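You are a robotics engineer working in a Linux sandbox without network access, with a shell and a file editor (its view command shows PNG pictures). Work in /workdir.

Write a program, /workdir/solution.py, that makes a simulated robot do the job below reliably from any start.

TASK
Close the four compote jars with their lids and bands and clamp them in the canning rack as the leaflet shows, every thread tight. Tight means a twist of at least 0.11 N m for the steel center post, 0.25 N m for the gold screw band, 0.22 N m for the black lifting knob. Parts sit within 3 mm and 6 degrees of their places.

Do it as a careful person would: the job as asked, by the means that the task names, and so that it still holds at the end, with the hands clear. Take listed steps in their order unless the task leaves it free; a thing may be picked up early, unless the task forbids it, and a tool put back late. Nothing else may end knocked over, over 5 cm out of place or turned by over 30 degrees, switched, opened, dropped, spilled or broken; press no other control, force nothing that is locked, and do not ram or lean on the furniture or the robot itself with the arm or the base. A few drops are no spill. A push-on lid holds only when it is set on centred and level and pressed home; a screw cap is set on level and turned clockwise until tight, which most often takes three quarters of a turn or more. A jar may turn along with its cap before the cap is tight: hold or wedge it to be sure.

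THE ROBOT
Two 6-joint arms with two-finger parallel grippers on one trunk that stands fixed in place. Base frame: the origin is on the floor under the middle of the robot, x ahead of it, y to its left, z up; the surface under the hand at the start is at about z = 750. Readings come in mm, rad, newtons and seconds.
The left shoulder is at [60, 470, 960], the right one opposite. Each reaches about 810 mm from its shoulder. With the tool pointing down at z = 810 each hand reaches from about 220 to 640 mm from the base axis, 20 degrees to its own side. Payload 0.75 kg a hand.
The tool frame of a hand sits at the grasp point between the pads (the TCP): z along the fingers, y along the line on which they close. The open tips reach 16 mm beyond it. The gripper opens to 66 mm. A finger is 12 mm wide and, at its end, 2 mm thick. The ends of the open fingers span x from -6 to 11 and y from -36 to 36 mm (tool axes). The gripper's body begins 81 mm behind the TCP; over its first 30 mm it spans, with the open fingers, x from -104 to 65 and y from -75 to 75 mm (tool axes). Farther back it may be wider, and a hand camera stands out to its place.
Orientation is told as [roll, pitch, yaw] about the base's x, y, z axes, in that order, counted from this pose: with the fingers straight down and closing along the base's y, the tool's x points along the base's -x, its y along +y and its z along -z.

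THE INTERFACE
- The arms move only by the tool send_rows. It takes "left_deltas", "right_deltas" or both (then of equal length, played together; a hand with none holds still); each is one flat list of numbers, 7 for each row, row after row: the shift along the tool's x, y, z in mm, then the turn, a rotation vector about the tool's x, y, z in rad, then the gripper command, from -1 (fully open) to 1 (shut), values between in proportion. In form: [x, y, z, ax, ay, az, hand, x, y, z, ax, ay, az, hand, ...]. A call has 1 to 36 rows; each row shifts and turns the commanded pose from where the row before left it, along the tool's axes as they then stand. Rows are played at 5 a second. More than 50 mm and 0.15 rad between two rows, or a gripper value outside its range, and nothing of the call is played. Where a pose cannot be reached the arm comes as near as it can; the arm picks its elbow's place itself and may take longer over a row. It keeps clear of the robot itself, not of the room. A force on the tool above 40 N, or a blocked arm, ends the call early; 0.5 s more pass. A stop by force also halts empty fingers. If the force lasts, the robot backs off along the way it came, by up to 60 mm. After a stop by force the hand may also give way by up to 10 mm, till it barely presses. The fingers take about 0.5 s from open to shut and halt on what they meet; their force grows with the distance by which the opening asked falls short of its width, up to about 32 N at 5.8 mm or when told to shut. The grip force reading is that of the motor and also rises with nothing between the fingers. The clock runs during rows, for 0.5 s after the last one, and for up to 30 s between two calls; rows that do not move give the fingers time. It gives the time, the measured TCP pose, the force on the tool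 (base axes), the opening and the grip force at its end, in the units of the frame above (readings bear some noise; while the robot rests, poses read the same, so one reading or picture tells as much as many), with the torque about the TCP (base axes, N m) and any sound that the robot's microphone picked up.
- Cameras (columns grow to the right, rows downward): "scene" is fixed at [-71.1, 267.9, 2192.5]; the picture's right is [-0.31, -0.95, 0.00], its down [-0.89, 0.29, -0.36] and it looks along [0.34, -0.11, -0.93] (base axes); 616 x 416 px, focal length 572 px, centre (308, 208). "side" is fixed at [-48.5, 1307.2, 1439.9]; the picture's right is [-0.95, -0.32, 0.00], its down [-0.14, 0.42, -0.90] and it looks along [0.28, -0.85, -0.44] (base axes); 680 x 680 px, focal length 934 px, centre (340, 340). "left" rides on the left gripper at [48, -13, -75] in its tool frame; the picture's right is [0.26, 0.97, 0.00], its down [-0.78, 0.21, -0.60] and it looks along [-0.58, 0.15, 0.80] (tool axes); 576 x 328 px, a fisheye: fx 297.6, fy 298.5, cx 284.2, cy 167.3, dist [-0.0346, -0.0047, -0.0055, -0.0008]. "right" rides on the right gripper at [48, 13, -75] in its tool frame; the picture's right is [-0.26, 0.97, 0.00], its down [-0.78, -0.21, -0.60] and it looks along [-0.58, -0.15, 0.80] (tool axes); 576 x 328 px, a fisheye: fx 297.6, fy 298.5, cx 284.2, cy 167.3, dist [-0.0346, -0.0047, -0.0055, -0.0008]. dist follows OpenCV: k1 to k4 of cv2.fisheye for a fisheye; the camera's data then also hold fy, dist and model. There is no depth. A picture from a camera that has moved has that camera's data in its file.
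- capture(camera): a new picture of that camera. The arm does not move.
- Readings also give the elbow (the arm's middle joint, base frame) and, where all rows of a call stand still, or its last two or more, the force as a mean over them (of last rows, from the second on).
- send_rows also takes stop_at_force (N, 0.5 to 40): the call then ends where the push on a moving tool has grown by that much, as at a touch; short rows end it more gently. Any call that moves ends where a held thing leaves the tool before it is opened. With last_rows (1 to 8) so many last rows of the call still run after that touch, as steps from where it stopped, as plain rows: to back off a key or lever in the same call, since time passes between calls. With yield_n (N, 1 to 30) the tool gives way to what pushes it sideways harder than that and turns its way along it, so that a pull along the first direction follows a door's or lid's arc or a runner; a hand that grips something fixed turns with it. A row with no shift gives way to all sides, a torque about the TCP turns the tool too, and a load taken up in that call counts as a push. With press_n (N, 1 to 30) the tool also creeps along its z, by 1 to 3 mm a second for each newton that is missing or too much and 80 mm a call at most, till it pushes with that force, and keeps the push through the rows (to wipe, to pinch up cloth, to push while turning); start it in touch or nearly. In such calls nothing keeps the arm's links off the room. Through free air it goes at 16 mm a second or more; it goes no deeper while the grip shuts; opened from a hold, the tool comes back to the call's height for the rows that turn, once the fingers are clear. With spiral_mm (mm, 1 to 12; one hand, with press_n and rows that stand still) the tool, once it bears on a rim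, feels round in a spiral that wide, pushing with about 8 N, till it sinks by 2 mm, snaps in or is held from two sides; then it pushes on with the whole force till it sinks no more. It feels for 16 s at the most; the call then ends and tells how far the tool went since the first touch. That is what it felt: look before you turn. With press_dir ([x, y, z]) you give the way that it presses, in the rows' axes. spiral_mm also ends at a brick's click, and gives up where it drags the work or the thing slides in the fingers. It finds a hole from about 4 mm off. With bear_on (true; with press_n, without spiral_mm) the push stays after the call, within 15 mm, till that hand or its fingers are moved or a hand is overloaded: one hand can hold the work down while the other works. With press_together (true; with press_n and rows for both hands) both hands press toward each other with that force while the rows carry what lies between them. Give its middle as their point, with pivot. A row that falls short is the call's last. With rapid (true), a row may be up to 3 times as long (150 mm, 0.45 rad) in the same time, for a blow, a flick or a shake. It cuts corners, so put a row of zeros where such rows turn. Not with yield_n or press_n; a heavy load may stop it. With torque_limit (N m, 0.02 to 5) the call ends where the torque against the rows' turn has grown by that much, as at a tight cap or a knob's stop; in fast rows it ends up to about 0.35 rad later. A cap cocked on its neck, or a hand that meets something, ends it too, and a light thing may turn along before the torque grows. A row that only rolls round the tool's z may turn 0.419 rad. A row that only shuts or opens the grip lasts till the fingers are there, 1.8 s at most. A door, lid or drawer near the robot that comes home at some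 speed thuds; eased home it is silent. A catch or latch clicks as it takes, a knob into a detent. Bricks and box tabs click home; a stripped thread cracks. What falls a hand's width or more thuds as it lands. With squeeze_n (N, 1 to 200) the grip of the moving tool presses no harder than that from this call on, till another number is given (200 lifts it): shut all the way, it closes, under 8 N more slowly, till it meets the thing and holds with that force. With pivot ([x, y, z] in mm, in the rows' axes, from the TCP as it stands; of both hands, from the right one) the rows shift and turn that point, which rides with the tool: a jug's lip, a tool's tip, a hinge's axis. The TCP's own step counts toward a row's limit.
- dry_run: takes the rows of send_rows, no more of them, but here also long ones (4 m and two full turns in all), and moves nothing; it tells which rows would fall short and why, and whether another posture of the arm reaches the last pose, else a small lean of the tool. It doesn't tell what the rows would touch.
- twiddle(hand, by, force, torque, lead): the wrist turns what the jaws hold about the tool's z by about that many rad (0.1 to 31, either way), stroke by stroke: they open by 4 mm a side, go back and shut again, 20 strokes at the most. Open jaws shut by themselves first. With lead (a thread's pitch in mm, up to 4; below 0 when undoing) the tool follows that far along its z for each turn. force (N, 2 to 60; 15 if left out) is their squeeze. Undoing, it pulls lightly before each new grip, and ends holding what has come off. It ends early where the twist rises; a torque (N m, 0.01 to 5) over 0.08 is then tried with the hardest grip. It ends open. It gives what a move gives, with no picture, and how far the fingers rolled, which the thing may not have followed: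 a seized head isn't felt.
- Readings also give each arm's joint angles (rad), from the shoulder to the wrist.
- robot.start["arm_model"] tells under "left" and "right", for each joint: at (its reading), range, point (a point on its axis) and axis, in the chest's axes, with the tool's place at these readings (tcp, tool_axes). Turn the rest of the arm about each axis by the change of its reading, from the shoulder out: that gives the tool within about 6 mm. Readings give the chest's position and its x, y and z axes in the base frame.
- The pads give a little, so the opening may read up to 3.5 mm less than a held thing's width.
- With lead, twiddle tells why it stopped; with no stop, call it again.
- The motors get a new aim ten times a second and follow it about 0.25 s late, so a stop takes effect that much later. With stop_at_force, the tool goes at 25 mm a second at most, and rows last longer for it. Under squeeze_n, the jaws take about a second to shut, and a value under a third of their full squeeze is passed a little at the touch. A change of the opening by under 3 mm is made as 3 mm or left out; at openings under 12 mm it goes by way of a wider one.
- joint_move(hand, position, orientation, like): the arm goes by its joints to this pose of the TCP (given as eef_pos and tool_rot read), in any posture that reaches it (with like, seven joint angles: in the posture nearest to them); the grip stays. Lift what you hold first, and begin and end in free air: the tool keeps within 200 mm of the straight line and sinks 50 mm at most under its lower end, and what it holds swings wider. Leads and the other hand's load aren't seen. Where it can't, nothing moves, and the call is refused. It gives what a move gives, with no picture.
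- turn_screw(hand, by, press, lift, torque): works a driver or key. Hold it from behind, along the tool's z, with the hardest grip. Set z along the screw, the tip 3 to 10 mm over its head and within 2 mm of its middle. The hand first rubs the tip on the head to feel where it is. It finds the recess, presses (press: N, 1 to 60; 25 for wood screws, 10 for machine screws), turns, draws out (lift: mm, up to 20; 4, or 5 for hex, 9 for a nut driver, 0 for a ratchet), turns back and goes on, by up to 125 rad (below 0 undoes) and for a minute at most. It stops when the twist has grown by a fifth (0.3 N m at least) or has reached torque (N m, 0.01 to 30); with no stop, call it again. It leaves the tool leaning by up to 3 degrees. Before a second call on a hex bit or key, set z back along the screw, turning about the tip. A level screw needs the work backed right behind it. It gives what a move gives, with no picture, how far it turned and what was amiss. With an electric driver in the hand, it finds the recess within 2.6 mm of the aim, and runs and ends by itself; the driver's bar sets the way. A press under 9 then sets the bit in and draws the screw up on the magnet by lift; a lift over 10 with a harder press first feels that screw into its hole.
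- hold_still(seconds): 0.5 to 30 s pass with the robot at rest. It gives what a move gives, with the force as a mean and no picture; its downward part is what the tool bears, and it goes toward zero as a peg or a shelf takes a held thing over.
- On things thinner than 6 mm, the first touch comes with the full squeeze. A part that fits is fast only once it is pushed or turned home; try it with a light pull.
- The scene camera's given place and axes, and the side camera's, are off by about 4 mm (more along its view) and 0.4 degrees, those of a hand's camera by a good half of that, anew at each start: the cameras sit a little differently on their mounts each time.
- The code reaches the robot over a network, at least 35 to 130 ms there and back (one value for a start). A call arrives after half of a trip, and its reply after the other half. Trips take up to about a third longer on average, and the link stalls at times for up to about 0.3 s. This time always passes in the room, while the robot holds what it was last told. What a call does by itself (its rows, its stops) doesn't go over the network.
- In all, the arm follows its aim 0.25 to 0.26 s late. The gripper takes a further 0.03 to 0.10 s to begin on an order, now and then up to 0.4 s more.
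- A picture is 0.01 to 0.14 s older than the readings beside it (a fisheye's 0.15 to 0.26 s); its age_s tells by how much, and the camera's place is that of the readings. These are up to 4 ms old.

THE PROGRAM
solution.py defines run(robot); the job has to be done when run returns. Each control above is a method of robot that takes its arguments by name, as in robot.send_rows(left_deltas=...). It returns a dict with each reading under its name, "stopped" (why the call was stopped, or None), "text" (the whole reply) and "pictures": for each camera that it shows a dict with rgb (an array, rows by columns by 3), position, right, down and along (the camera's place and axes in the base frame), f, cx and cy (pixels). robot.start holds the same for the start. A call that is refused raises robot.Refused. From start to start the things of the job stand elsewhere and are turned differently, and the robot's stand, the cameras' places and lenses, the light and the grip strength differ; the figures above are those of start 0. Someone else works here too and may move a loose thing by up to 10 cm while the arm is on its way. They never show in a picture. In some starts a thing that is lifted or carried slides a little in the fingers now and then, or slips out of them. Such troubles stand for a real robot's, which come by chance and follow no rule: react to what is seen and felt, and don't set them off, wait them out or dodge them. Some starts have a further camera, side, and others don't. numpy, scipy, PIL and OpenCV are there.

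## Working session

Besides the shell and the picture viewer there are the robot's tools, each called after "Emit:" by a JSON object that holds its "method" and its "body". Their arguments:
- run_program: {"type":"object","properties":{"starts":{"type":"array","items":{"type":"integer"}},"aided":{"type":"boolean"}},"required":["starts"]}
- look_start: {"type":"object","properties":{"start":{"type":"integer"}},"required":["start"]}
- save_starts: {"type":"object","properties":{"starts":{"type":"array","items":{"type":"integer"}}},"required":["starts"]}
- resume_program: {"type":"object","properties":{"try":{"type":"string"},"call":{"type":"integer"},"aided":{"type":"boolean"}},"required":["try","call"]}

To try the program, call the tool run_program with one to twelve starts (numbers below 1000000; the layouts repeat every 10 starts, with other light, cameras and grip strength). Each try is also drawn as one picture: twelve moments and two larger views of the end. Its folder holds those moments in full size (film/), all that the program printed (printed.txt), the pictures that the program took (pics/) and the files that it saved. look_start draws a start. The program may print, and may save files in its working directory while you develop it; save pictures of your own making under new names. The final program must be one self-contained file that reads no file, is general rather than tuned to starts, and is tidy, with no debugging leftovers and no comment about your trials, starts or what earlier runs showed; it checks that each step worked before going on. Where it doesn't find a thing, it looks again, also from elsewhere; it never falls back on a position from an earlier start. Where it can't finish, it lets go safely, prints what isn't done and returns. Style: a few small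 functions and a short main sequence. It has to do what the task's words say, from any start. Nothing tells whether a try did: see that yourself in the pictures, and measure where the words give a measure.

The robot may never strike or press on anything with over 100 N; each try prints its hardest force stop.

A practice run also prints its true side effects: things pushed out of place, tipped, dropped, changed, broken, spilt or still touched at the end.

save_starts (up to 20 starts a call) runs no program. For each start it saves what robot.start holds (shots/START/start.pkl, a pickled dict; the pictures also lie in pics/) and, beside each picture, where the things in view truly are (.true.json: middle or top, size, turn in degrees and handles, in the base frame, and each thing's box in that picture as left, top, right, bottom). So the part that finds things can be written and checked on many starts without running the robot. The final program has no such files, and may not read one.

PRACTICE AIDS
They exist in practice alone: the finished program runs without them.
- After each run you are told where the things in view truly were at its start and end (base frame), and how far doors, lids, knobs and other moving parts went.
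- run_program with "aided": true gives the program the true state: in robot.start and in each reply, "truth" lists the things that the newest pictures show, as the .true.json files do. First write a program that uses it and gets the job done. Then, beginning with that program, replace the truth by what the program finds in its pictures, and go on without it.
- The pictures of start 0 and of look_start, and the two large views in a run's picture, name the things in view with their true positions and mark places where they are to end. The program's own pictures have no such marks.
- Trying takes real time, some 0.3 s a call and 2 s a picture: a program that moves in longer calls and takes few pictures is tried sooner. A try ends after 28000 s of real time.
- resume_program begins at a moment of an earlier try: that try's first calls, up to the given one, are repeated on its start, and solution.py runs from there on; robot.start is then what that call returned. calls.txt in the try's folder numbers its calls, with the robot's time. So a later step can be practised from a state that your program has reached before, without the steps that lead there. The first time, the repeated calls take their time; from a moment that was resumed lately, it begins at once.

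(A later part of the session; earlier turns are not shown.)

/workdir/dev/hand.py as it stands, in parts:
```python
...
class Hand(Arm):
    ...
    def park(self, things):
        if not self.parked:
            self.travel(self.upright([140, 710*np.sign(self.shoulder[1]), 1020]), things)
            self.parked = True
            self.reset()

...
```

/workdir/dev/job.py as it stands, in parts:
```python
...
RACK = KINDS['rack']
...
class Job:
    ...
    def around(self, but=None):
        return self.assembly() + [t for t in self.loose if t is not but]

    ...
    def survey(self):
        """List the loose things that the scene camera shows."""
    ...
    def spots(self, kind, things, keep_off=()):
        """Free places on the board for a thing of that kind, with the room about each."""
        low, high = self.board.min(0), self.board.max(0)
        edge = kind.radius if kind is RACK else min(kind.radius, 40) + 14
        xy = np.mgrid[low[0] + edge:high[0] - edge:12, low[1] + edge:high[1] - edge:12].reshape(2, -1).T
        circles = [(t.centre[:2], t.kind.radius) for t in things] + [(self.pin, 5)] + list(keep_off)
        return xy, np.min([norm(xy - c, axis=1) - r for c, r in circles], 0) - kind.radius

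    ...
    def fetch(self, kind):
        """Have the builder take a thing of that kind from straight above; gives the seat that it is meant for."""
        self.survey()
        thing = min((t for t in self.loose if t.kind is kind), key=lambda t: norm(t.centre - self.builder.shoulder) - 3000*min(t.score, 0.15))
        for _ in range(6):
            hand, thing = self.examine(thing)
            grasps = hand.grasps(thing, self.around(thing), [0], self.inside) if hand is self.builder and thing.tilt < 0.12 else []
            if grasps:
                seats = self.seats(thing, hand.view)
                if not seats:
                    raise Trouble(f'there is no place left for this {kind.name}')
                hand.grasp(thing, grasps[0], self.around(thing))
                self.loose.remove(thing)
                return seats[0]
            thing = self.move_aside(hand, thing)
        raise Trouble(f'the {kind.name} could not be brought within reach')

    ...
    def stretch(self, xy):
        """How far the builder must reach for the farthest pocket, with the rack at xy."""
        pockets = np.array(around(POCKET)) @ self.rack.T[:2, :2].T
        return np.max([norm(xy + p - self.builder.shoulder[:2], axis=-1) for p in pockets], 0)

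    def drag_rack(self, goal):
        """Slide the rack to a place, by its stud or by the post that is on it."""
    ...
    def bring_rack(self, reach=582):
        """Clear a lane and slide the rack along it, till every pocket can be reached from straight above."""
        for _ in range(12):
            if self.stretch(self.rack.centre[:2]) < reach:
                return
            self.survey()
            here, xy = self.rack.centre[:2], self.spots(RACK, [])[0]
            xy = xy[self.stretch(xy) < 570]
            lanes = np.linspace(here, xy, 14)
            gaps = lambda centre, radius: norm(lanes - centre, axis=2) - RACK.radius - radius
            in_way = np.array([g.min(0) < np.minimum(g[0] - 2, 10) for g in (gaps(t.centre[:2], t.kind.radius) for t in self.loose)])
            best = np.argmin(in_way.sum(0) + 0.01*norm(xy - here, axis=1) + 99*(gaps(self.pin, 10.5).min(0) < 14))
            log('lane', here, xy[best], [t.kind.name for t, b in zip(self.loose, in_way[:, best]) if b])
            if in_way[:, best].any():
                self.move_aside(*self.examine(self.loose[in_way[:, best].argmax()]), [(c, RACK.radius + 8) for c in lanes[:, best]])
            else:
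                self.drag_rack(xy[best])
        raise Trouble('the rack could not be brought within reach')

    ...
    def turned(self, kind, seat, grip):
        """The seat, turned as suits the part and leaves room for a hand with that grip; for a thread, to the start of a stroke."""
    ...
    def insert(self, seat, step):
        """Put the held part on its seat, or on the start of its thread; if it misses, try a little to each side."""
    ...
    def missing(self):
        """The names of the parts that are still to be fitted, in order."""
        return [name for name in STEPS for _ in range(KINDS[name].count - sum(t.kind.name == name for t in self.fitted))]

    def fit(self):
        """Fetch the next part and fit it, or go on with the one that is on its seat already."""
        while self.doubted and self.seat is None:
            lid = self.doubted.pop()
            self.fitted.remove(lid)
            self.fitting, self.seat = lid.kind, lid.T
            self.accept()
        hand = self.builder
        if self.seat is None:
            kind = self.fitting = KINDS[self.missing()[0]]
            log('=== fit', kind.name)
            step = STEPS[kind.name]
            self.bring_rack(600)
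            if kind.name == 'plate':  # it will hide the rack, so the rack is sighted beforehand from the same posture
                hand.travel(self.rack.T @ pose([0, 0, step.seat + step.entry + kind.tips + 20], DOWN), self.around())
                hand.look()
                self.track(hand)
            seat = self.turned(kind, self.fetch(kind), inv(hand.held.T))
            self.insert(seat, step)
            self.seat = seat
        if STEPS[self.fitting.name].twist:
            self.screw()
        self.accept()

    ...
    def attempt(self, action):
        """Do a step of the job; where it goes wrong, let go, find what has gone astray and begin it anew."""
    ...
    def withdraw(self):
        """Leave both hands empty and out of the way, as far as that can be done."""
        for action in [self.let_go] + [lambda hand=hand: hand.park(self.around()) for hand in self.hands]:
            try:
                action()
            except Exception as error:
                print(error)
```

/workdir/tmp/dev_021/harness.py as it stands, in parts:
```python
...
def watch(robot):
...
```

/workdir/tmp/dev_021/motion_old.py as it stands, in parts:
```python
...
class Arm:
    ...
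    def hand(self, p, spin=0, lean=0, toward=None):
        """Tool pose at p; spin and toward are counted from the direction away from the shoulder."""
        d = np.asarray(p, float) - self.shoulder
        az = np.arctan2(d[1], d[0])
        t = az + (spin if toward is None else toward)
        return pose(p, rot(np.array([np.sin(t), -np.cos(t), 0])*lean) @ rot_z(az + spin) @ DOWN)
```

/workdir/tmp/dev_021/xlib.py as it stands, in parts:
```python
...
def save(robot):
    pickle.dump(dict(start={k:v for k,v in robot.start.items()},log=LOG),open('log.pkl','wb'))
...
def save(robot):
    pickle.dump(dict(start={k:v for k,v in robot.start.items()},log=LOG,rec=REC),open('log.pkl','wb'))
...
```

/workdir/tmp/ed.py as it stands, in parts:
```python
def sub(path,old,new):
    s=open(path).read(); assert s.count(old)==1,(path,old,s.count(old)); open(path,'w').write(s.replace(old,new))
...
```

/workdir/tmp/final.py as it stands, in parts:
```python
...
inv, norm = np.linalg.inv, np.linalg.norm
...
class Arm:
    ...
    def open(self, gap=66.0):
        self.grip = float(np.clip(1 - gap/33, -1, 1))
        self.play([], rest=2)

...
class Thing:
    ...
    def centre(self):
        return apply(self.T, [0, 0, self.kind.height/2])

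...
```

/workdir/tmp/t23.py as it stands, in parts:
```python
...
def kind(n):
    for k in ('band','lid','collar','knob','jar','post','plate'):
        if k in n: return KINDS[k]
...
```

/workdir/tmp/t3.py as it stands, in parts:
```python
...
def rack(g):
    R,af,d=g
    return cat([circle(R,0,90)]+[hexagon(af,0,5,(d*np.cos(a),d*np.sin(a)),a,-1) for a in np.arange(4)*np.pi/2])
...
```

```bash
cd /workdir; grep -h 'slid?' runs/020_start*/log.txt runs/017_start*/log.txt | cut -c1-100 | head -40; cat > solution.py <<'E'
import sys; sys.path.insert(0,'/workdir/dev')
from job import *; from rec import *; import dbg, traceback, state, harness, builtins
def run(robot):
    robot=dbg.robot=Rec(robot)
    import job as J; J.print=lambda *a: log('  print',*a)
    try: main(robot)
    except Exception: log(traceback.format_exc()); print(traceback.format_exc()[-200:])
def main(robot):
    job=Job(robot);job.attempt(job.prepare);state.save(job,robot,'prepared')
    job.attempt(job.bring_rack)
    while job.missing()[0]=='post':
        state.save(job,robot,job.missing()[0]);job.attempt(job.fit)
    job.withdraw()
    log('=== done')
E
```

```text
[129]   slid? 0.41 0.73 [0.01 1.76 -4.79 2.68 0.12 -0.01]
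[504]   slid? 0.52 0.57 [2.21 -0.96 -1.87 -0.38 -2.18 4.13]
[1060]   slid? 0.38 0.77 [0.23 -0.20 -6.48 -0.24 -0.01 -1.92]
[1109]   slid? 0.59 0.67 [-0.59 0.16 0.23 -0.23 2.83 4.95]
[1172]   slid? 0.39 0.42 [-0.31 0.24 0.66 -0.02 0.47 1.33]
[1302]   slid? 0.43 0.45 [-0.08 0.06 -0.06 0.22 0.22 -0.17]
[1110]   slid? 0.41 0.46 [0.29 -0.11 -0.70 -0.23 -0.02 -0.38]
[440]   slid? 0.62 0.89 [0.40 -0.36 -0.45 1.73 3.25 4.83]
[497]   slid? 0.59 0.69 [3.63 -0.84 -3.40 -3.75 -12.0 1.64]
[345]   slid? 0.09 0.42 [-0.25 -1.99 -12.9 -5.55 -8.78 -9.03]
[568]   slid? 0.55 0.62 [2.51 2.39 -4.12 9.66 -9.70 3.56]
[844]   slid? 0.64 0.68 [0.92 -0.04 0.37 0.07 -0.47 -4.01]
[1112]   slid? 0.55 0.60 [13.2 4.06 -6.03 -4.41 14.6 -2.95]
[1185]   slid? 0.42 0.44 [-1.55 -0.46 1.38 -0.78 0.41 3.18]
[1188]   slid? 0.40 0.42 [-0.51 -0.12 0.58 -0.30 0.64 0.54]
[254]   slid? 0.25 0.65 [1.74 -1.01 -14.6 -1.50 -2.54 -0.35]
[561]   slid? 0.57 0.70 [0.82 -2.95 0.29 0.82 0.29 5.50]
[1214]   slid? 0.40 0.40 [0.17 0.50 0.93 1.26 -0.28 -1.66]
[1216]   slid? 0.38 0.42 [1.06 -3.31 3.02 -18.0 -5.39 0.03]
[561]   slid? 0.57 0.66 [-1.79 -3.81 -3.67 -12.2 7.83 3.32]
[950]   slid? 0.38 0.73 [1.43 -2.40 0.21 -0.13 -0.22 1.77]
[1203]   slid? 0.59 0.69 [0.05 0.38 0.17 1.57 1.67 2.22]
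[470]   slid? 0.49 0.83 [-1.74 -0.23 -0.15 -0.44 -0.15 -0.46]
[502]   slid? 0.59 0.62 [0.77 0.67 -0.95 2.75 -2.79 0.35]
[505]   slid? 0.58 0.70 [0.31 0.01 -0.18 -1.48 0.63 -4.83]
[812]   slid? 0.63 0.67 [0.27 -0.08 0.45 -0.44 -1.12 -4.04]
[1080]   slid? 0.59 0.64 [12.4 2.21 -9.14 10.0 -30.3 -0.30]
[1130]   slid? 0.39 0.42 [0.68 -0.39 1.38 -0.74 0.97 0.46]
[1134]   slid? 0.38 0.41 [3.93 -0.92 1.95 -5.01 -18.7 -0.49]
[252]   slid? 0.41 0.63 [-1.11 0.61 -3.62 0.79 1.68 -0.11]
[304]   slid? 0.25 0.48 [-1.05 -6.33 -9.23 -12.7 -8.97 -2.29]
[307]   slid? 0.23 0.86 [16.7 -1.58 -15.3 -0.45 -12.6 -1.14]
[349]   slid? 0.16 0.40 [-6.84 4.52 -9.19 3.54 -1.23 -4.36]
[352]   slid? 0.41 0.67 [3.02 -2.36 -16.9 -3.41 -0.76 -5.73]
[468]   slid? 0.55 0.69 [3.14 -2.21 -2.36 -8.04 -11.3 0.79]
[640]   slid? 0.54 0.63 [2.96 -2.05 -1.29 -8.29 -11.4 1.82]
[1277]   slid? 0.39 0.50 [-0.04 1.19 0.10 0.35 0.63 4.34]
[1280]   slid? 0.41 0.47 [0.30 -0.09 0.21 -0.94 -0.46 2.26]
[451]   slid? 0.35 0.70 [-2.18 0.69 -2.81 0.63 2.28 -0.40]
[805]   slid? 0.31 0.85 [-0.06 -0.06 -5.03 -2.18 1.64 -1.91]
```

Emit:
{"method": "resume_program", "body": {"try": "021_start112", "call": 659, "aided": true}}

```text
start 112: the program ran to its end; ended at 1312 s after 0 calls; force stops 0; side effects: none; picture: runs/022_start112/film.png
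truly, at the start (base frame, mm): apple compote jar middle [470.0, 295.0, 793.0], turned -84.0 degrees; glass jar lid middle [335.0, -253.0, 769.0], turned -20.0 degrees; blueberry compote jar middle [340.0, -62.0, 793.0], turned -115.0 degrees; glass jar lid middle [478.0, -250.0, 769.0], turned 145.0 degrees; apple compote jar middle [357.0, 267.0, 793.0], turned -68.0 degrees; glass jar lid middle [310.0, -366.0, 765.0], turned -1.0 degrees; blueberry compote jar middle [483.0, 42.0, 793.0], turned -164.0 degrees; glass jar lid middle [352.0, -491.0, 769.0], turned -148.0 degrees; hold-down plate middle [646.0, 172.0, 769.0], turned 4.0 degrees; red collar middle [397.0, -266.0, 768.0], turned -168.0 degrees; steel center post middle [378.0, -180.0, 810.0], turned -90.0 degrees; gold screw band middle [564.0, -409.0, 772.0], turned 40.0 degrees; gold screw band middle [564.0, -500.0, 772.0], turned 19.0 degrees; gold screw band middle [419.0, -399.0, 772.0], turned 114.0 degrees; gold screw band middle [468.0, -504.0, 772.0], turned -90.0 degrees; black lifting knob middle [566.0, -328.0, 774.0], turned -148.0 degrees
truly, at the end (base frame, mm): apple compote jar middle [470.0, 295.0, 793.0], turned -84.0 degrees; glass jar lid middle [335.0, -253.0, 769.0], turned -20.0 degrees; blueberry compote jar middle [340.0, -62.0, 793.0], turned -115.0 degrees; glass jar lid middle [477.0, -308.0, 769.0], turned 145.0 degrees; apple compote jar middle [357.0, 267.0, 793.0], turned -68.0 degrees; glass jar lid middle [308.0, -366.0, 764.0], turned -1.0 degrees; blueberry compote jar middle [483.0, 42.0, 793.0], turned -164.0 degrees; glass jar lid middle [352.0, -491.0, 769.0], turned -148.0 degrees; hold-down plate middle [646.0, 172.0, 769.0], turned 4.0 degrees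; red collar middle [397.0, -266.0, 768.0], turned -168.0 degrees; steel center post middle [496.0, -216.0, 771.0], turned -143.0 degrees; gold screw band middle [564.0, -409.0, 772.0], turned 40.0 degrees; gold screw band middle [564.0, -500.0, 772.0], turned 19.0 degrees; gold screw band middle [419.0, -399.0, 772.0], turned 114.0 degrees; gold screw band middle [468.0, -504.0, 772.0], turned -90.0 degrees; black lifting knob middle [566.0, -328.0, 774.0], turned -148.0 degrees
]
                  ~~~~^^^^^^^^^^^^^
  File "/workdir/dev/hand.py", line 90, in __init__
    view = View(robot.start['pictures'][side])
                ~~~~~~~~~~~~~~~~~~~~~~~^^^^^^
KeyError: 'left'
```

```bash
cd /workdir; cat dev/rec.py | head -30; python3 - <<'E'
s=open('/workdir/solution.py').read()
s=s.replace("def main(robot):\n","def main(robot):\n    robot.start['pictures']={k:robot.capture(camera=k)['pictures'][k] for k in ('left','right')}\n    print(list(robot.start))\n")
open('/workdir/solution.py','w').write(s)
E
```

```text
"""records every call of the robot for offline study"""
import pickle,time,sys,builtins
import numpy as np
np.set_printoptions(precision=2,suppress=True,linewidth=200)
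class Rec:
    def __init__(s,robot):
        s._r=robot; s.start=robot.start; s.Refused=robot.Refused; s.calls=[]; s.n=0; s.f=open('log.txt','w'); s.extra={}; s.t0=time.time()
        s.pk=open('calls.pkl','wb'); pickle.dump(('start',{},robot.start,None),s.pk)
    def __getattr__(s,name):
        def f(**k):
            t=time.time()
            o=getattr(s._r,name)(**k); s.n+=1; s.last=o
            pickle.dump((name,k,o,dict(s.extra)),s.pk); s.pk.flush()
            return o
        return f
    def log(s,*a):
        print(f'[{s.n}]',*a,*([f't={time.time()-s.t0:.0f}'] if str(a[0]).startswith('===') else []),file=s.f,flush=True)
def load(run):
    run=run+("*" if "start" not in run else "")
    import glob
    f=open(glob.glob(f'/workdir/runs/{run}/calls.pkl')[0],'rb');out=[]
    while True:
        try: out.append(pickle.load(f))
        except EOFError: return out
def notes(o):
    return [l for l in o['text'].split('\n') if not l.startswith(('left','right','chest','time_s','stops so'))] or ''
```

Emit:
{"method": "resume_program", "body": {"try": "021_start112", "call": 659, "aided": true}}

```text
start 112: the program ran to its end; ended at 1756 s after 219 calls; force stops 0; side effects: none; picture: runs/023_start112/film.png
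truly, at the start (base frame, mm): apple compote jar middle [470.0, 295.0, 793.0], turned -84.0 degrees; glass jar lid middle [335.0, -253.0, 769.0], turned -20.0 degrees; blueberry compote jar middle [340.0, -62.0, 793.0], turned -115.0 degrees; glass jar lid middle [478.0, -250.0, 769.0], turned 145.0 degrees; apple compote jar middle [357.0, 267.0, 793.0], turned -68.0 degrees; glass jar lid middle [310.0, -366.0, 765.0], turned -1.0 degrees; blueberry compote jar middle [483.0, 42.0, 793.0], turned -164.0 degrees; glass jar lid middle [352.0, -491.0, 769.0], turned -148.0 degrees; hold-down plate middle [646.0, 172.0, 769.0], turned 4.0 degrees; red collar middle [397.0, -266.0, 768.0], turned -168.0 degrees; steel center post middle [378.0, -180.0, 810.0], turned -90.0 degrees; gold screw band middle [564.0, -409.0, 772.0], turned 40.0 degrees; gold screw band middle [564.0, -500.0, 772.0], turned 19.0 degrees; gold screw band middle [419.0, -399.0, 772.0], turned 114.0 degrees; gold screw band middle [468.0, -504.0, 772.0], turned -90.0 degrees; black lifting knob middle [566.0, -328.0, 774.0], turned -148.0 degrees
truly, at the end (base frame, mm): apple compote jar middle [470.0, 295.0, 793.0], turned -84.0 degrees; glass jar lid middle [335.0, -253.0, 769.0], turned -20.0 degrees; blueberry compote jar middle [340.0, -62.0, 793.0], turned -115.0 degrees; glass jar lid middle [477.0, -308.0, 769.0], turned 145.0 degrees; apple compote jar middle [357.0, 267.0, 793.0], turned -68.0 degrees; glass jar lid middle [307.0, -366.0, 764.0], turned -1.0 degrees; blueberry compote jar middle [483.0, 42.0, 793.0], turned -164.0 degrees; glass jar lid middle [352.0, -491.0, 769.0], turned -148.0 degrees; hold-down plate middle [646.0, 172.0, 769.0], turned 4.0 degrees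; red collar middle [397.0, -266.0, 768.0], turned -168.0 degrees; steel center post middle [477.0, -182.0, 830.0], turned -7.0 degrees; gold screw band middle [564.0, -409.0, 772.0], turned 40.0 degrees; gold screw band middle [564.0, -500.0, 772.0], turned 19.0 degrees; gold screw band middle [419.0, -399.0, 772.0], turned 114.0 degrees; gold screw band middle [468.0, -504.0, 772.0], turned -90.0 degrees; black lifting knob middle [566.0, -328.0, 774.0], turned -148.0 degrees
['stopped', 'text', 'time_s', 'left_eef_pos', 'left_tool_rot', 'left_force', 'left_mean force', 'left_moment', 'left_finger_gap', 'left_finger_force', 'left_joint angles', 'left_elbow', 'right_eef_pos', 'right_tool_rot', 'right_force', 'right_mean force', 'right_moment', 'right_finger_gap', 'right_finger_force', 'right_joint angles', 'right_elbow', "right joints allow a turn about the tool's z of", 'chest position', 'chest axes', 'truth', 'pictures', 'arm_model']
```

```bash
cd /workdir; grep -v -E 'settled|roll|travel|  find |lined|  held|  rack \[' runs/023_start112/log.txt | cut -c1-230 | head -70
```

```text
[7] survey plate(646,166)0.61 band(420,-410)0.70 band(470,-515)0.67 band(568,-420)0.64 band(568,-511)0.61 lid(480,-315)0.66 lid(353,-501)0.65 lid(337,-261)0.64 lid(309,-373)0.44 collar(399,-273)0.60 knob(568,-335)0.43 jar(470,288)
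[37] calibrated [0.26 0.00 0.24 -0.36 0.73 -0.12 -0.83 0.16 -0.42 1.16 1.79 -4.31] [558.6 -143.4 0.26] rms 0.93 mount [46.9 -9.89 -73.7] [47.0 14.0 -74.1]
[38]   rack from above [0.23 -0.13 0.60 -0.04 0.00 -1.18] 0.65
[38] survey plate(643,170)0.61 band(417,-406)0.70 band(467,-512)0.67 band(565,-416)0.65 band(565,-508)0.62 lid(476,-311)0.66 lid(350,-498)0.65 lid(334,-257)0.64 lid(306,-369)0.44 collar(396,-269)0.60 knob(567,-331)0.44 jar(467,292
[39]   rack from above [0.20 -0.17 0.59 -0.03 0.00 -1.16] 0.64
[39] survey plate(643,170)0.61 band(417,-406)0.70 band(467,-512)0.67 band(565,-416)0.64 band(565,-508)0.61 lid(350,-498)0.65 lid(476,-311)0.65 lid(334,-257)0.64 lid(306,-369)0.46 collar(396,-269)0.60 knob(565,-331)0.45 jar(467,292
[39] lane [558.6 -143.4] [487.0 -179.7] ['post']
[49]   again [0.21 -1.34 0.72] 0.84 183
[59]   gripped [0.07 0.13 -0.42] 5.00 [5.93 0.05 36.5] [2.30 2.50 4.70]
[60] dragged [10.4 41.4 -0.15] [0.21 47.4 0.00] [-4.60 -6.80 2.00] 5.00 None
[76] calibrated [0.30 -0.10 0.43 -0.34 0.65 0.03 -0.79 0.18 -0.50 1.18 1.79 -4.13] [558.7 -142.9 0.26 569.3 -100.9 0.32] rms 0.86 mount [47.0 14.0 -74.1]
[76]   print there is no way to move the post: trying again
[76] !!! there is no way to move the post
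[77]   rack from above [-0.62 0.22 0.41 -0.03 0.01 2.29] 0.61
[77] survey plate(643,170)0.61 band(417,-406)0.70 band(467,-512)0.67 band(565,-416)0.64 band(565,-508)0.61 lid(476,-311)0.65 lid(350,-498)0.65 lid(334,-257)0.64 lid(306,-369)0.45 collar(396,-269)0.60 knob(565,-331)0.45 jar(467,292
[77] lane [569.3 -100.9] [487.0 -179.7] ['post']
[84] move aside post right 0 [493.5 -218.5 774.9] to [414.5 -324.2 762.0] tilt 89.54 new 0.00 tool [-0.30 0.40 -0.87]
[87]   again [1.40 -0.10 0.17] 0.69 81
[94]   gripped [-0.14 -0.41 0.59] 20.00 [37.6 0.27 31.2] [-0.60 -0.60 0.60]
[99]   set down [0.44 1.35 -0.29] [-3.40 -2.60 5.20] axis [-0.01 -0.01 1.00]
[104]   rack from above [-0.60 0.15 0.42 -0.03 0.02 -1.66] 0.61
[104] survey plate(643,170)0.61 band(417,-406)0.70 band(467,-512)0.67 band(565,-416)0.65 band(565,-508)0.61 lid(350,-498)0.65 lid(476,-311)0.65 lid(334,-257)0.64 lid(306,-369)0.44 collar(396,-269)0.60 knob(565,-331)0.44 jar(467,29
[104] lane [569.3 -100.9] [487.0 -179.7] []
[109]   again [0.63 -0.92 0.81] 0.78 172
[114]   gripped [-0.01 -0.32 -0.71] 5.00 [10.9 -0.24 35.7] [-2.50 -1.60 4.40]
[115] dragged [-88.7 -79.3 0.32] [-82.3 -78.8 0.00] [6.80 6.40 -1.20] 5.00 None
[131] calibrated [0.27 -0.06 0.36 -0.34 0.68 -0.02 -0.79 0.11 -0.36 1.15 1.76 -4.17] [558.5 -143.3 0.26 569.1 -101.3 0.32 480.2 -180.3 0.38] rms 0.81 mount [47.0 14.0 -74.1]
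[131] === fit post t=287
[132]   rack from above [0.35 -1.43 0.65 -0.04 0.04 -0.69] 0.69
[132] survey plate(643,170)0.61 band(417,-406)0.70 band(467,-512)0.67 band(565,-416)0.64 band(565,-508)0.62 lid(350,-498)0.65 lid(476,-311)0.65 lid(334,-257)0.64 lid(306,-369)0.45 collar(396,-269)0.60 knob(565,-331)0.44 jar(467,29
[139]   again [1.00 -0.39 0.93] 0.49 70
[147]   gripped [-0.15 -0.25 -1.08] 17.60 [2.21 0.52 48.9] [0.80 -0.10 6.60]
[163]   enter [-0.46 -0.75 7.84 -0.17 -0.13 -0.08] [-2.10 -1.80 1.80]
[164]   down [-0.53 0.76 3.83 0.26 -0.27 -0.13] [-1.60 -1.90 0.20]
[165]   press [-0.57 0.16 2.78 0.05 -0.22 -0.13] [2.00 1.20 8.10]
[166]   press [-0.61 0.06 2.77 -0.01 -0.20 -0.13] [3.90 3.60 10.4]
[170]   deck [-1.95 -0.57 -0.17 0.15 -0.03 -0.11] 0.93 134
[171]   pull 0.51 [1.65 3.72 2.30 -0.61 -1.35 73.8] [2.50 1.70 -5.90]
[176]   sighted post [0.21 0.57 -0.44 0.10 -0.10 -1.56] 0.74 107
[180]   gripped [-0.36 0.36 -0.69] 17.50 [0.73 0.14 49.6] [3.80 2.60 -0.30]
[183]   stroke 0 False [0.27 0.09 0.60 -0.06 0.18 -168.4] 17.50 None
[188]   sighted post [0.15 0.43 0.14 0.16 -0.15 0.24] 0.74 107
[189]   gripped [0.17 -0.01 0.03] 17.50 [-0.05 -0.11 50.1] [1.60 1.10 -1.10]
[192]   stroke 1 False [0.37 0.82 -0.33 -0.30 0.45 -165.9] 17.50 None
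[197]   sighted post [0.22 0.62 0.23 0.30 -0.17 -0.55] 0.71 102
[202]   gripped [-0.66 -0.04 0.11] 17.50 [-0.20 0.43 50.2] [0.90 0.80 0.90]
[210]   stroke 2 True [0.00 0.47 -0.66 -1.36 0.86 -62.2] 17.50 None
[215]   sighted post [-0.25 -0.35 -0.20 -0.02 0.23 -2.93] 0.53 76
[219] === done t=609
```

```bash
cd /workdir; python3 - <<'E'
import sys; sys.path.insert(0,'tmp')
from ed import *
sub(j,'''        """Clear a lane and slide the rack along it, till every pocket can be reached from straight above."""
        for _ in range(12):
            if self.stretch(self.rack.centre[:2]) < reach:
                return
            self.survey()
''','''        """Survey the board; while a pocket cannot be reached from straight above, clear a lane and slide the rack along it."""
        for _ in range(12):
            self.survey()
            if self.stretch(self.rack.centre[:2]) < reach:
                return
''')
sub(j,'''            self.bring_rack(600)
            if kind.name == 'plate':''','''            if kind.name == 'plate':''')
sub(j,'''            seat = self.turned(kind, self.fetch(kind), inv(hand.held.T))
''','''            self.bring_rack(600)
            seat = self.turned(kind, self.fetch(kind), inv(hand.held.T))
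''')
sub(j,'''gives the seat that it is meant for."""
        self.survey()
''','''gives the seat that it is meant for."""
''')
E
cat > solution.py <<'E'
import sys; sys.path.insert(0,'/workdir/dev')
from job import *; from rec import *; import dbg, traceback, state, harness, builtins
def run(robot):
    robot=dbg.robot=Rec(robot)
    import job as J; J.print=lambda *a: log('  print',*a)
    try: main(robot)
    except Exception: log(traceback.format_exc()); print(traceback.format_exc()[-200:])
def push(job):
    job.survey();xy,room=job.spots(RACK,job.loose);here=job.rack.centre[:2]
    goal=xy[np.argmin(np.abs(job.stretch(xy)-625)+0.2*norm(xy-here,axis=1)-20*np.minimum(room,0))]
    was=job.rack.T.copy();log('=== push',here,goal,job.stretch(goal));job.drag_rack(goal)
    job.builder.park(job.around());log('  now',job.rack.T[:3,3]);job.rack.T=was
def main(robot):
    harness.watch(robot)
    job=Job(robot);job.attempt(job.prepare);state.save(job,robot,'prepared')
    job.attempt(job.bring_rack)
    while len(job.fitted)<4:
        if len(job.fitted) in (1,3): push(job)
        state.save(job,robot,job.missing()[0]);job.attempt(job.fit)
    job.withdraw()
    log('=== done')
E
```

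```text
(no output)
```

Emit:
{"method": "run_program", "body": {"starts": [112,118], "aided": true}}

```text
start 112: the program ran to its end; ended at 804 s after 430 calls; force stops 0; side effects: none; picture: runs/024_start112/film.png
truly, at the start (base frame, mm): apple compote jar middle [470.0, 295.0, 793.0], turned -84.0 degrees; glass jar lid middle [335.0, -253.0, 769.0], turned -20.0 degrees; blueberry compote jar middle [340.0, -62.0, 793.0], turned -115.0 degrees; glass jar lid middle [478.0, -250.0, 769.0], turned 145.0 degrees; apple compote jar middle [357.0, 267.0, 793.0], turned -68.0 degrees; glass jar lid middle [310.0, -366.0, 765.0], turned -1.0 degrees; blueberry compote jar middle [483.0, 42.0, 793.0], turned -164.0 degrees; glass jar lid middle [352.0, -491.0, 769.0], turned -148.0 degrees; hold-down plate middle [646.0, 172.0, 769.0], turned 4.0 degrees; red collar middle [397.0, -266.0, 768.0], turned -168.0 degrees; steel center post middle [378.0, -180.0, 810.0], turned -90.0 degrees; gold screw band middle [564.0, -409.0, 772.0], turned 40.0 degrees; gold screw band middle [564.0, -500.0, 772.0], turned 19.0 degrees; gold screw band middle [419.0, -399.0, 772.0], turned 114.0 degrees; gold screw band middle [468.0, -504.0, 772.0], turned -90.0 degrees; black lifting knob middle [566.0, -328.0, 774.0], turned -148.0 degrees
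truly, at the end (base frame, mm): apple compote jar middle [470.0, 295.0, 793.0], turned -84.0 degrees; glass jar lid middle [335.0, -253.0, 769.0], turned -20.0 degrees; blueberry compote jar middle [535.0, -171.0, 798.0], turned -1.0 degrees; glass jar lid middle [479.0, -308.0, 769.0], turned 145.0 degrees; apple compote jar middle [483.0, -118.0, 798.0], turned -151.0 degrees; glass jar lid middle [309.0, -366.0, 765.0], turned -1.0 degrees; blueberry compote jar middle [429.0, -169.0, 798.0], turned 179.0 degrees; glass jar lid middle [352.0, -491.0, 769.0], turned -148.0 degrees; hold-down plate middle [646.0, 172.0, 769.0], turned 4.0 degrees; red collar middle [397.0, -266.0, 768.0], turned -168.0 degrees; steel center post middle [483.0, -170.0, 830.0], turned 29.0 degrees; gold screw band middle [564.0, -409.0, 772.0], turned 40.0 degrees; gold screw band middle [564.0, -500.0, 772.0], turned 19.0 degrees; gold screw band middle [419.0, -399.0, 772.0], turned 114.0 degrees; gold screw band middle [468.0, -504.0, 772.0], turned -90.0 degrees; black lifting knob middle [566.0, -328.0, 774.0], turned -148.0 degrees

start 118: the program ran to its end; ended at 627 s after 342 calls; force stops 0; side effects: none; picture: runs/024_start118/film.png
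truly, at the start (base frame, mm): apple compote jar middle [653.0, 405.0, 793.0], turned -156.0 degrees; glass jar lid middle [312.0, -198.0, 766.0], turned -98.0 degrees; blueberry compote jar middle [526.0, 528.0, 793.0], turned -6.0 degrees; glass jar lid middle [595.0, -86.0, 769.0], turned -179.0 degrees; apple compote jar middle [347.0, 202.0, 793.0], turned 36.0 degrees; glass jar lid middle [626.0, 35.0, 769.0], turned -156.0 degrees; blueberry compote jar middle [367.0, 391.0, 793.0], turned -142.0 degrees; glass jar lid middle [325.0, -107.0, 769.0], turned -164.0 degrees; hold-down plate middle [381.0, 598.0, 769.0], turned 87.0 degrees; red collar middle [466.0, 332.0, 768.0], turned -144.0 degrees; steel center post middle [378.0, 120.0, 810.0], turned -90.0 degrees; gold screw band middle [470.0, 10.0, 772.0], turned 9.0 degrees; gold screw band middle [338.0, 50.0, 772.0], turned 96.0 degrees; gold screw band middle [414.0, -138.0, 772.0], turned 82.0 degrees; gold screw band middle [516.0, -200.0, 772.0], turned 104.0 degrees; black lifting knob middle [588.0, -178.0, 774.0], turned -61.0 degrees
truly, at the end (base frame, mm): apple compote jar middle [653.0, 405.0, 793.0], turned -156.0 degrees; glass jar lid middle [312.0, -198.0, 766.0], turned -98.0 degrees; blueberry compote jar middle [454.0, 193.0, 798.0], turned 6.0 degrees; glass jar lid middle [595.0, -86.0, 769.0], turned -179.0 degrees; apple compote jar middle [501.0, 251.0, 798.0], turned 36.0 degrees; glass jar lid middle [626.0, 35.0, 769.0], turned -156.0 degrees; blueberry compote jar middle [559.0, 204.0, 798.0], turned 66.0 degrees; glass jar lid middle [325.0, -107.0, 769.0], turned -164.0 degrees; hold-down plate middle [381.0, 598.0, 769.0], turned 87.0 degrees; red collar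 middle [466.0, 332.0, 768.0], turned -144.0 degrees; steel center post middle [506.0, 198.0, 830.0], turned 36.0 degrees; gold screw band middle [470.0, 10.0, 772.0], turned 9.0 degrees; gold screw band middle [338.0, 50.0, 772.0], turned 96.0 degrees; gold screw band middle [414.0, -138.0, 772.0], turned 82.0 degrees; gold screw band middle [516.0, -200.0, 772.0], turned 104.0 degrees; black lifting knob middle [588.0, -178.0, 774.0], turned -61.0 degrees
```

```bash
cd /workdir; ls; cat tmp/build.py; wc -l dev/*.py; grep -nE '!!!|Traceback|push|dragged|done' runs/024_start*/log.txt | head -40
```

```text
dev
pics
runs
shots
solution.py
start0
tmp
import re,sys,ast
HEAD='''"""Close four compote jars with lids and bands and clamp them in the canning rack.

The scene camera tells roughly where the loose parts are. The hand cameras then give their exact poses, by fitting the edges
of simple solid models to the pictures; looks at the rack calibrate both arms. One arm builds, in the leaflet's order, and
the other brings parts within its reach. Every part is looked at on its seat before the next one is fetched.
Lengths are in mm, angles in rad; a pose is a 4 x 4 matrix in the base frame unless another frame is named.
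"""
from collections import namedtuple

import cv2
import numpy as np
from scipy.optimize import least_squares
from scipy.spatial.transform import Rotation
'''
TITLES=dict(motion='Moving an arm',vision='Fitting models to pictures',parts='The parts',survey='The scene from above',hand='Finding, taking and putting down',job='The job',main=None)
out=HEAD
for name,title in TITLES.items():
    lines=[l for l in open(f'/workdir/dev/{name}.py').read().split('\n') if not re.match(r'\s*(log|show)\(|from \S+ import|import |\s*miss = self.tool',l)]
    s='\n'.join(lines).strip('\n').replace('ok = hand.settle','hand.settle')
    out+='\n\n'+(f'# ---- {title} ----\n\n' if title else '')+s+'\n'
out=re.sub(r'\n+(def |class |# ---- )',r'\n\n\n\1',out)
out=re.sub(r'(# ---- .*\n)\n\n',r'\1\n',out)
L=out.split('\n');tree=ast.parse(out)
for node in reversed(tree.body):
    if isinstance(node,(ast.FunctionDef,ast.ClassDef)):
        k=node.end_lineno
        while k<len(L) and L[k]=='': k+=1
        if k<len(L): L[node.end_lineno:k]=['','']
out='\n'.join(L);ast.parse(out)
open(sys.argv[1],'w').write(out);print(len(L),'lines; longest',max(map(len,L)))
    17 dev/dbg.py
     8 dev/ev.py
     5 dev/fm.py
   254 dev/hand.py
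    48 dev/harness.py
   580 dev/job.py
    32 dev/kin.py
    13 dev/main.py
    19 dev/mont.py
   268 dev/motion.py
   132 dev/motion_old.py
    25 dev/off.py
   102 dev/parts.py
    26 dev/rec.py
    23 dev/replay.py
    24 dev/state.py
    91 dev/survey.py
    10 dev/tr.py
    20 dev/views.py
    63 dev/vis.py
   224 dev/vision.py
    90 dev/xlib.py
  2074 total
runs/024_start112/log.txt:42:[81] dragged [-35.0 -45.4 -0.00] [-29.8 -44.2 0.00] [6.40 5.70 -0.50] 5.00 None
runs/024_start112/log.txt:106:[181] === push [475.6 -171.9] [522.3 -119.0] 624.36 t=571
runs/024_start112/log.txt:112:[192] dragged [52.9 49.7 -0.16] [46.7 52.9 0.00] [-13.5 -11.4 5.20] 17.50 None
runs/024_start112/log.txt:124:[217] dragged [-47.0 -47.9 0.25] [-41.9 -45.3 0.00] [6.60 4.90 -6.50] 17.50 None
runs/024_start112/log.txt:204:[333] === push [482.3 -171.0] [542.5 -145.2] 626.27 t=870
runs/024_start112/log.txt:210:[341] dragged [61.3 33.7 -0.44] [60.2 25.7 0.00] [-16.9 -9.80 4.40] 17.50 None
runs/024_start112/log.txt:222:[362] dragged [-61.1 -34.5 0.25] [-55.8 -30.0 0.00] [11.4 6.60 -0.30] 17.50 None
runs/024_start112/log.txt:265:[430] === done t=1100
runs/024_start118/log.txt:25:[53] dragged [-11.8 17.4 0.30] [-7.06 17.3 0.00] [6.30 -4.80 -3.80] 5.10 None
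runs/024_start118/log.txt:90:[165] === push [492.1 205.2] [554.8 163.0] 626.91 t=516
runs/024_start118/log.txt:96:[180] dragged [67.5 -45.1 0.21] [62.7 -42.2 0.00] [-13.0 8.80 3.80] 17.60 None
runs/024_start118/log.txt:108:[199] dragged [-60.5 39.9 -0.13] [-52.1 37.6 0.00] [8.70 -5.10 -0.60] 17.60 None
runs/024_start118/log.txt:170:[270] === push [498.6 199.6] [554.8 163.0] 626.56 t=738
runs/024_start118/log.txt:176:[283] dragged [61.5 -38.6 0.25] [56.2 -36.6 0.00] [-12.3 7.10 0.10] 17.60 None
runs/024_start118/log.txt:188:[301] dragged [-58.0 38.1 0.20] [-52.6 36.0 0.00] [8.80 -6.60 0.20] 17.60 None
runs/024_start118/log.txt:217:[342] === done t=879
```

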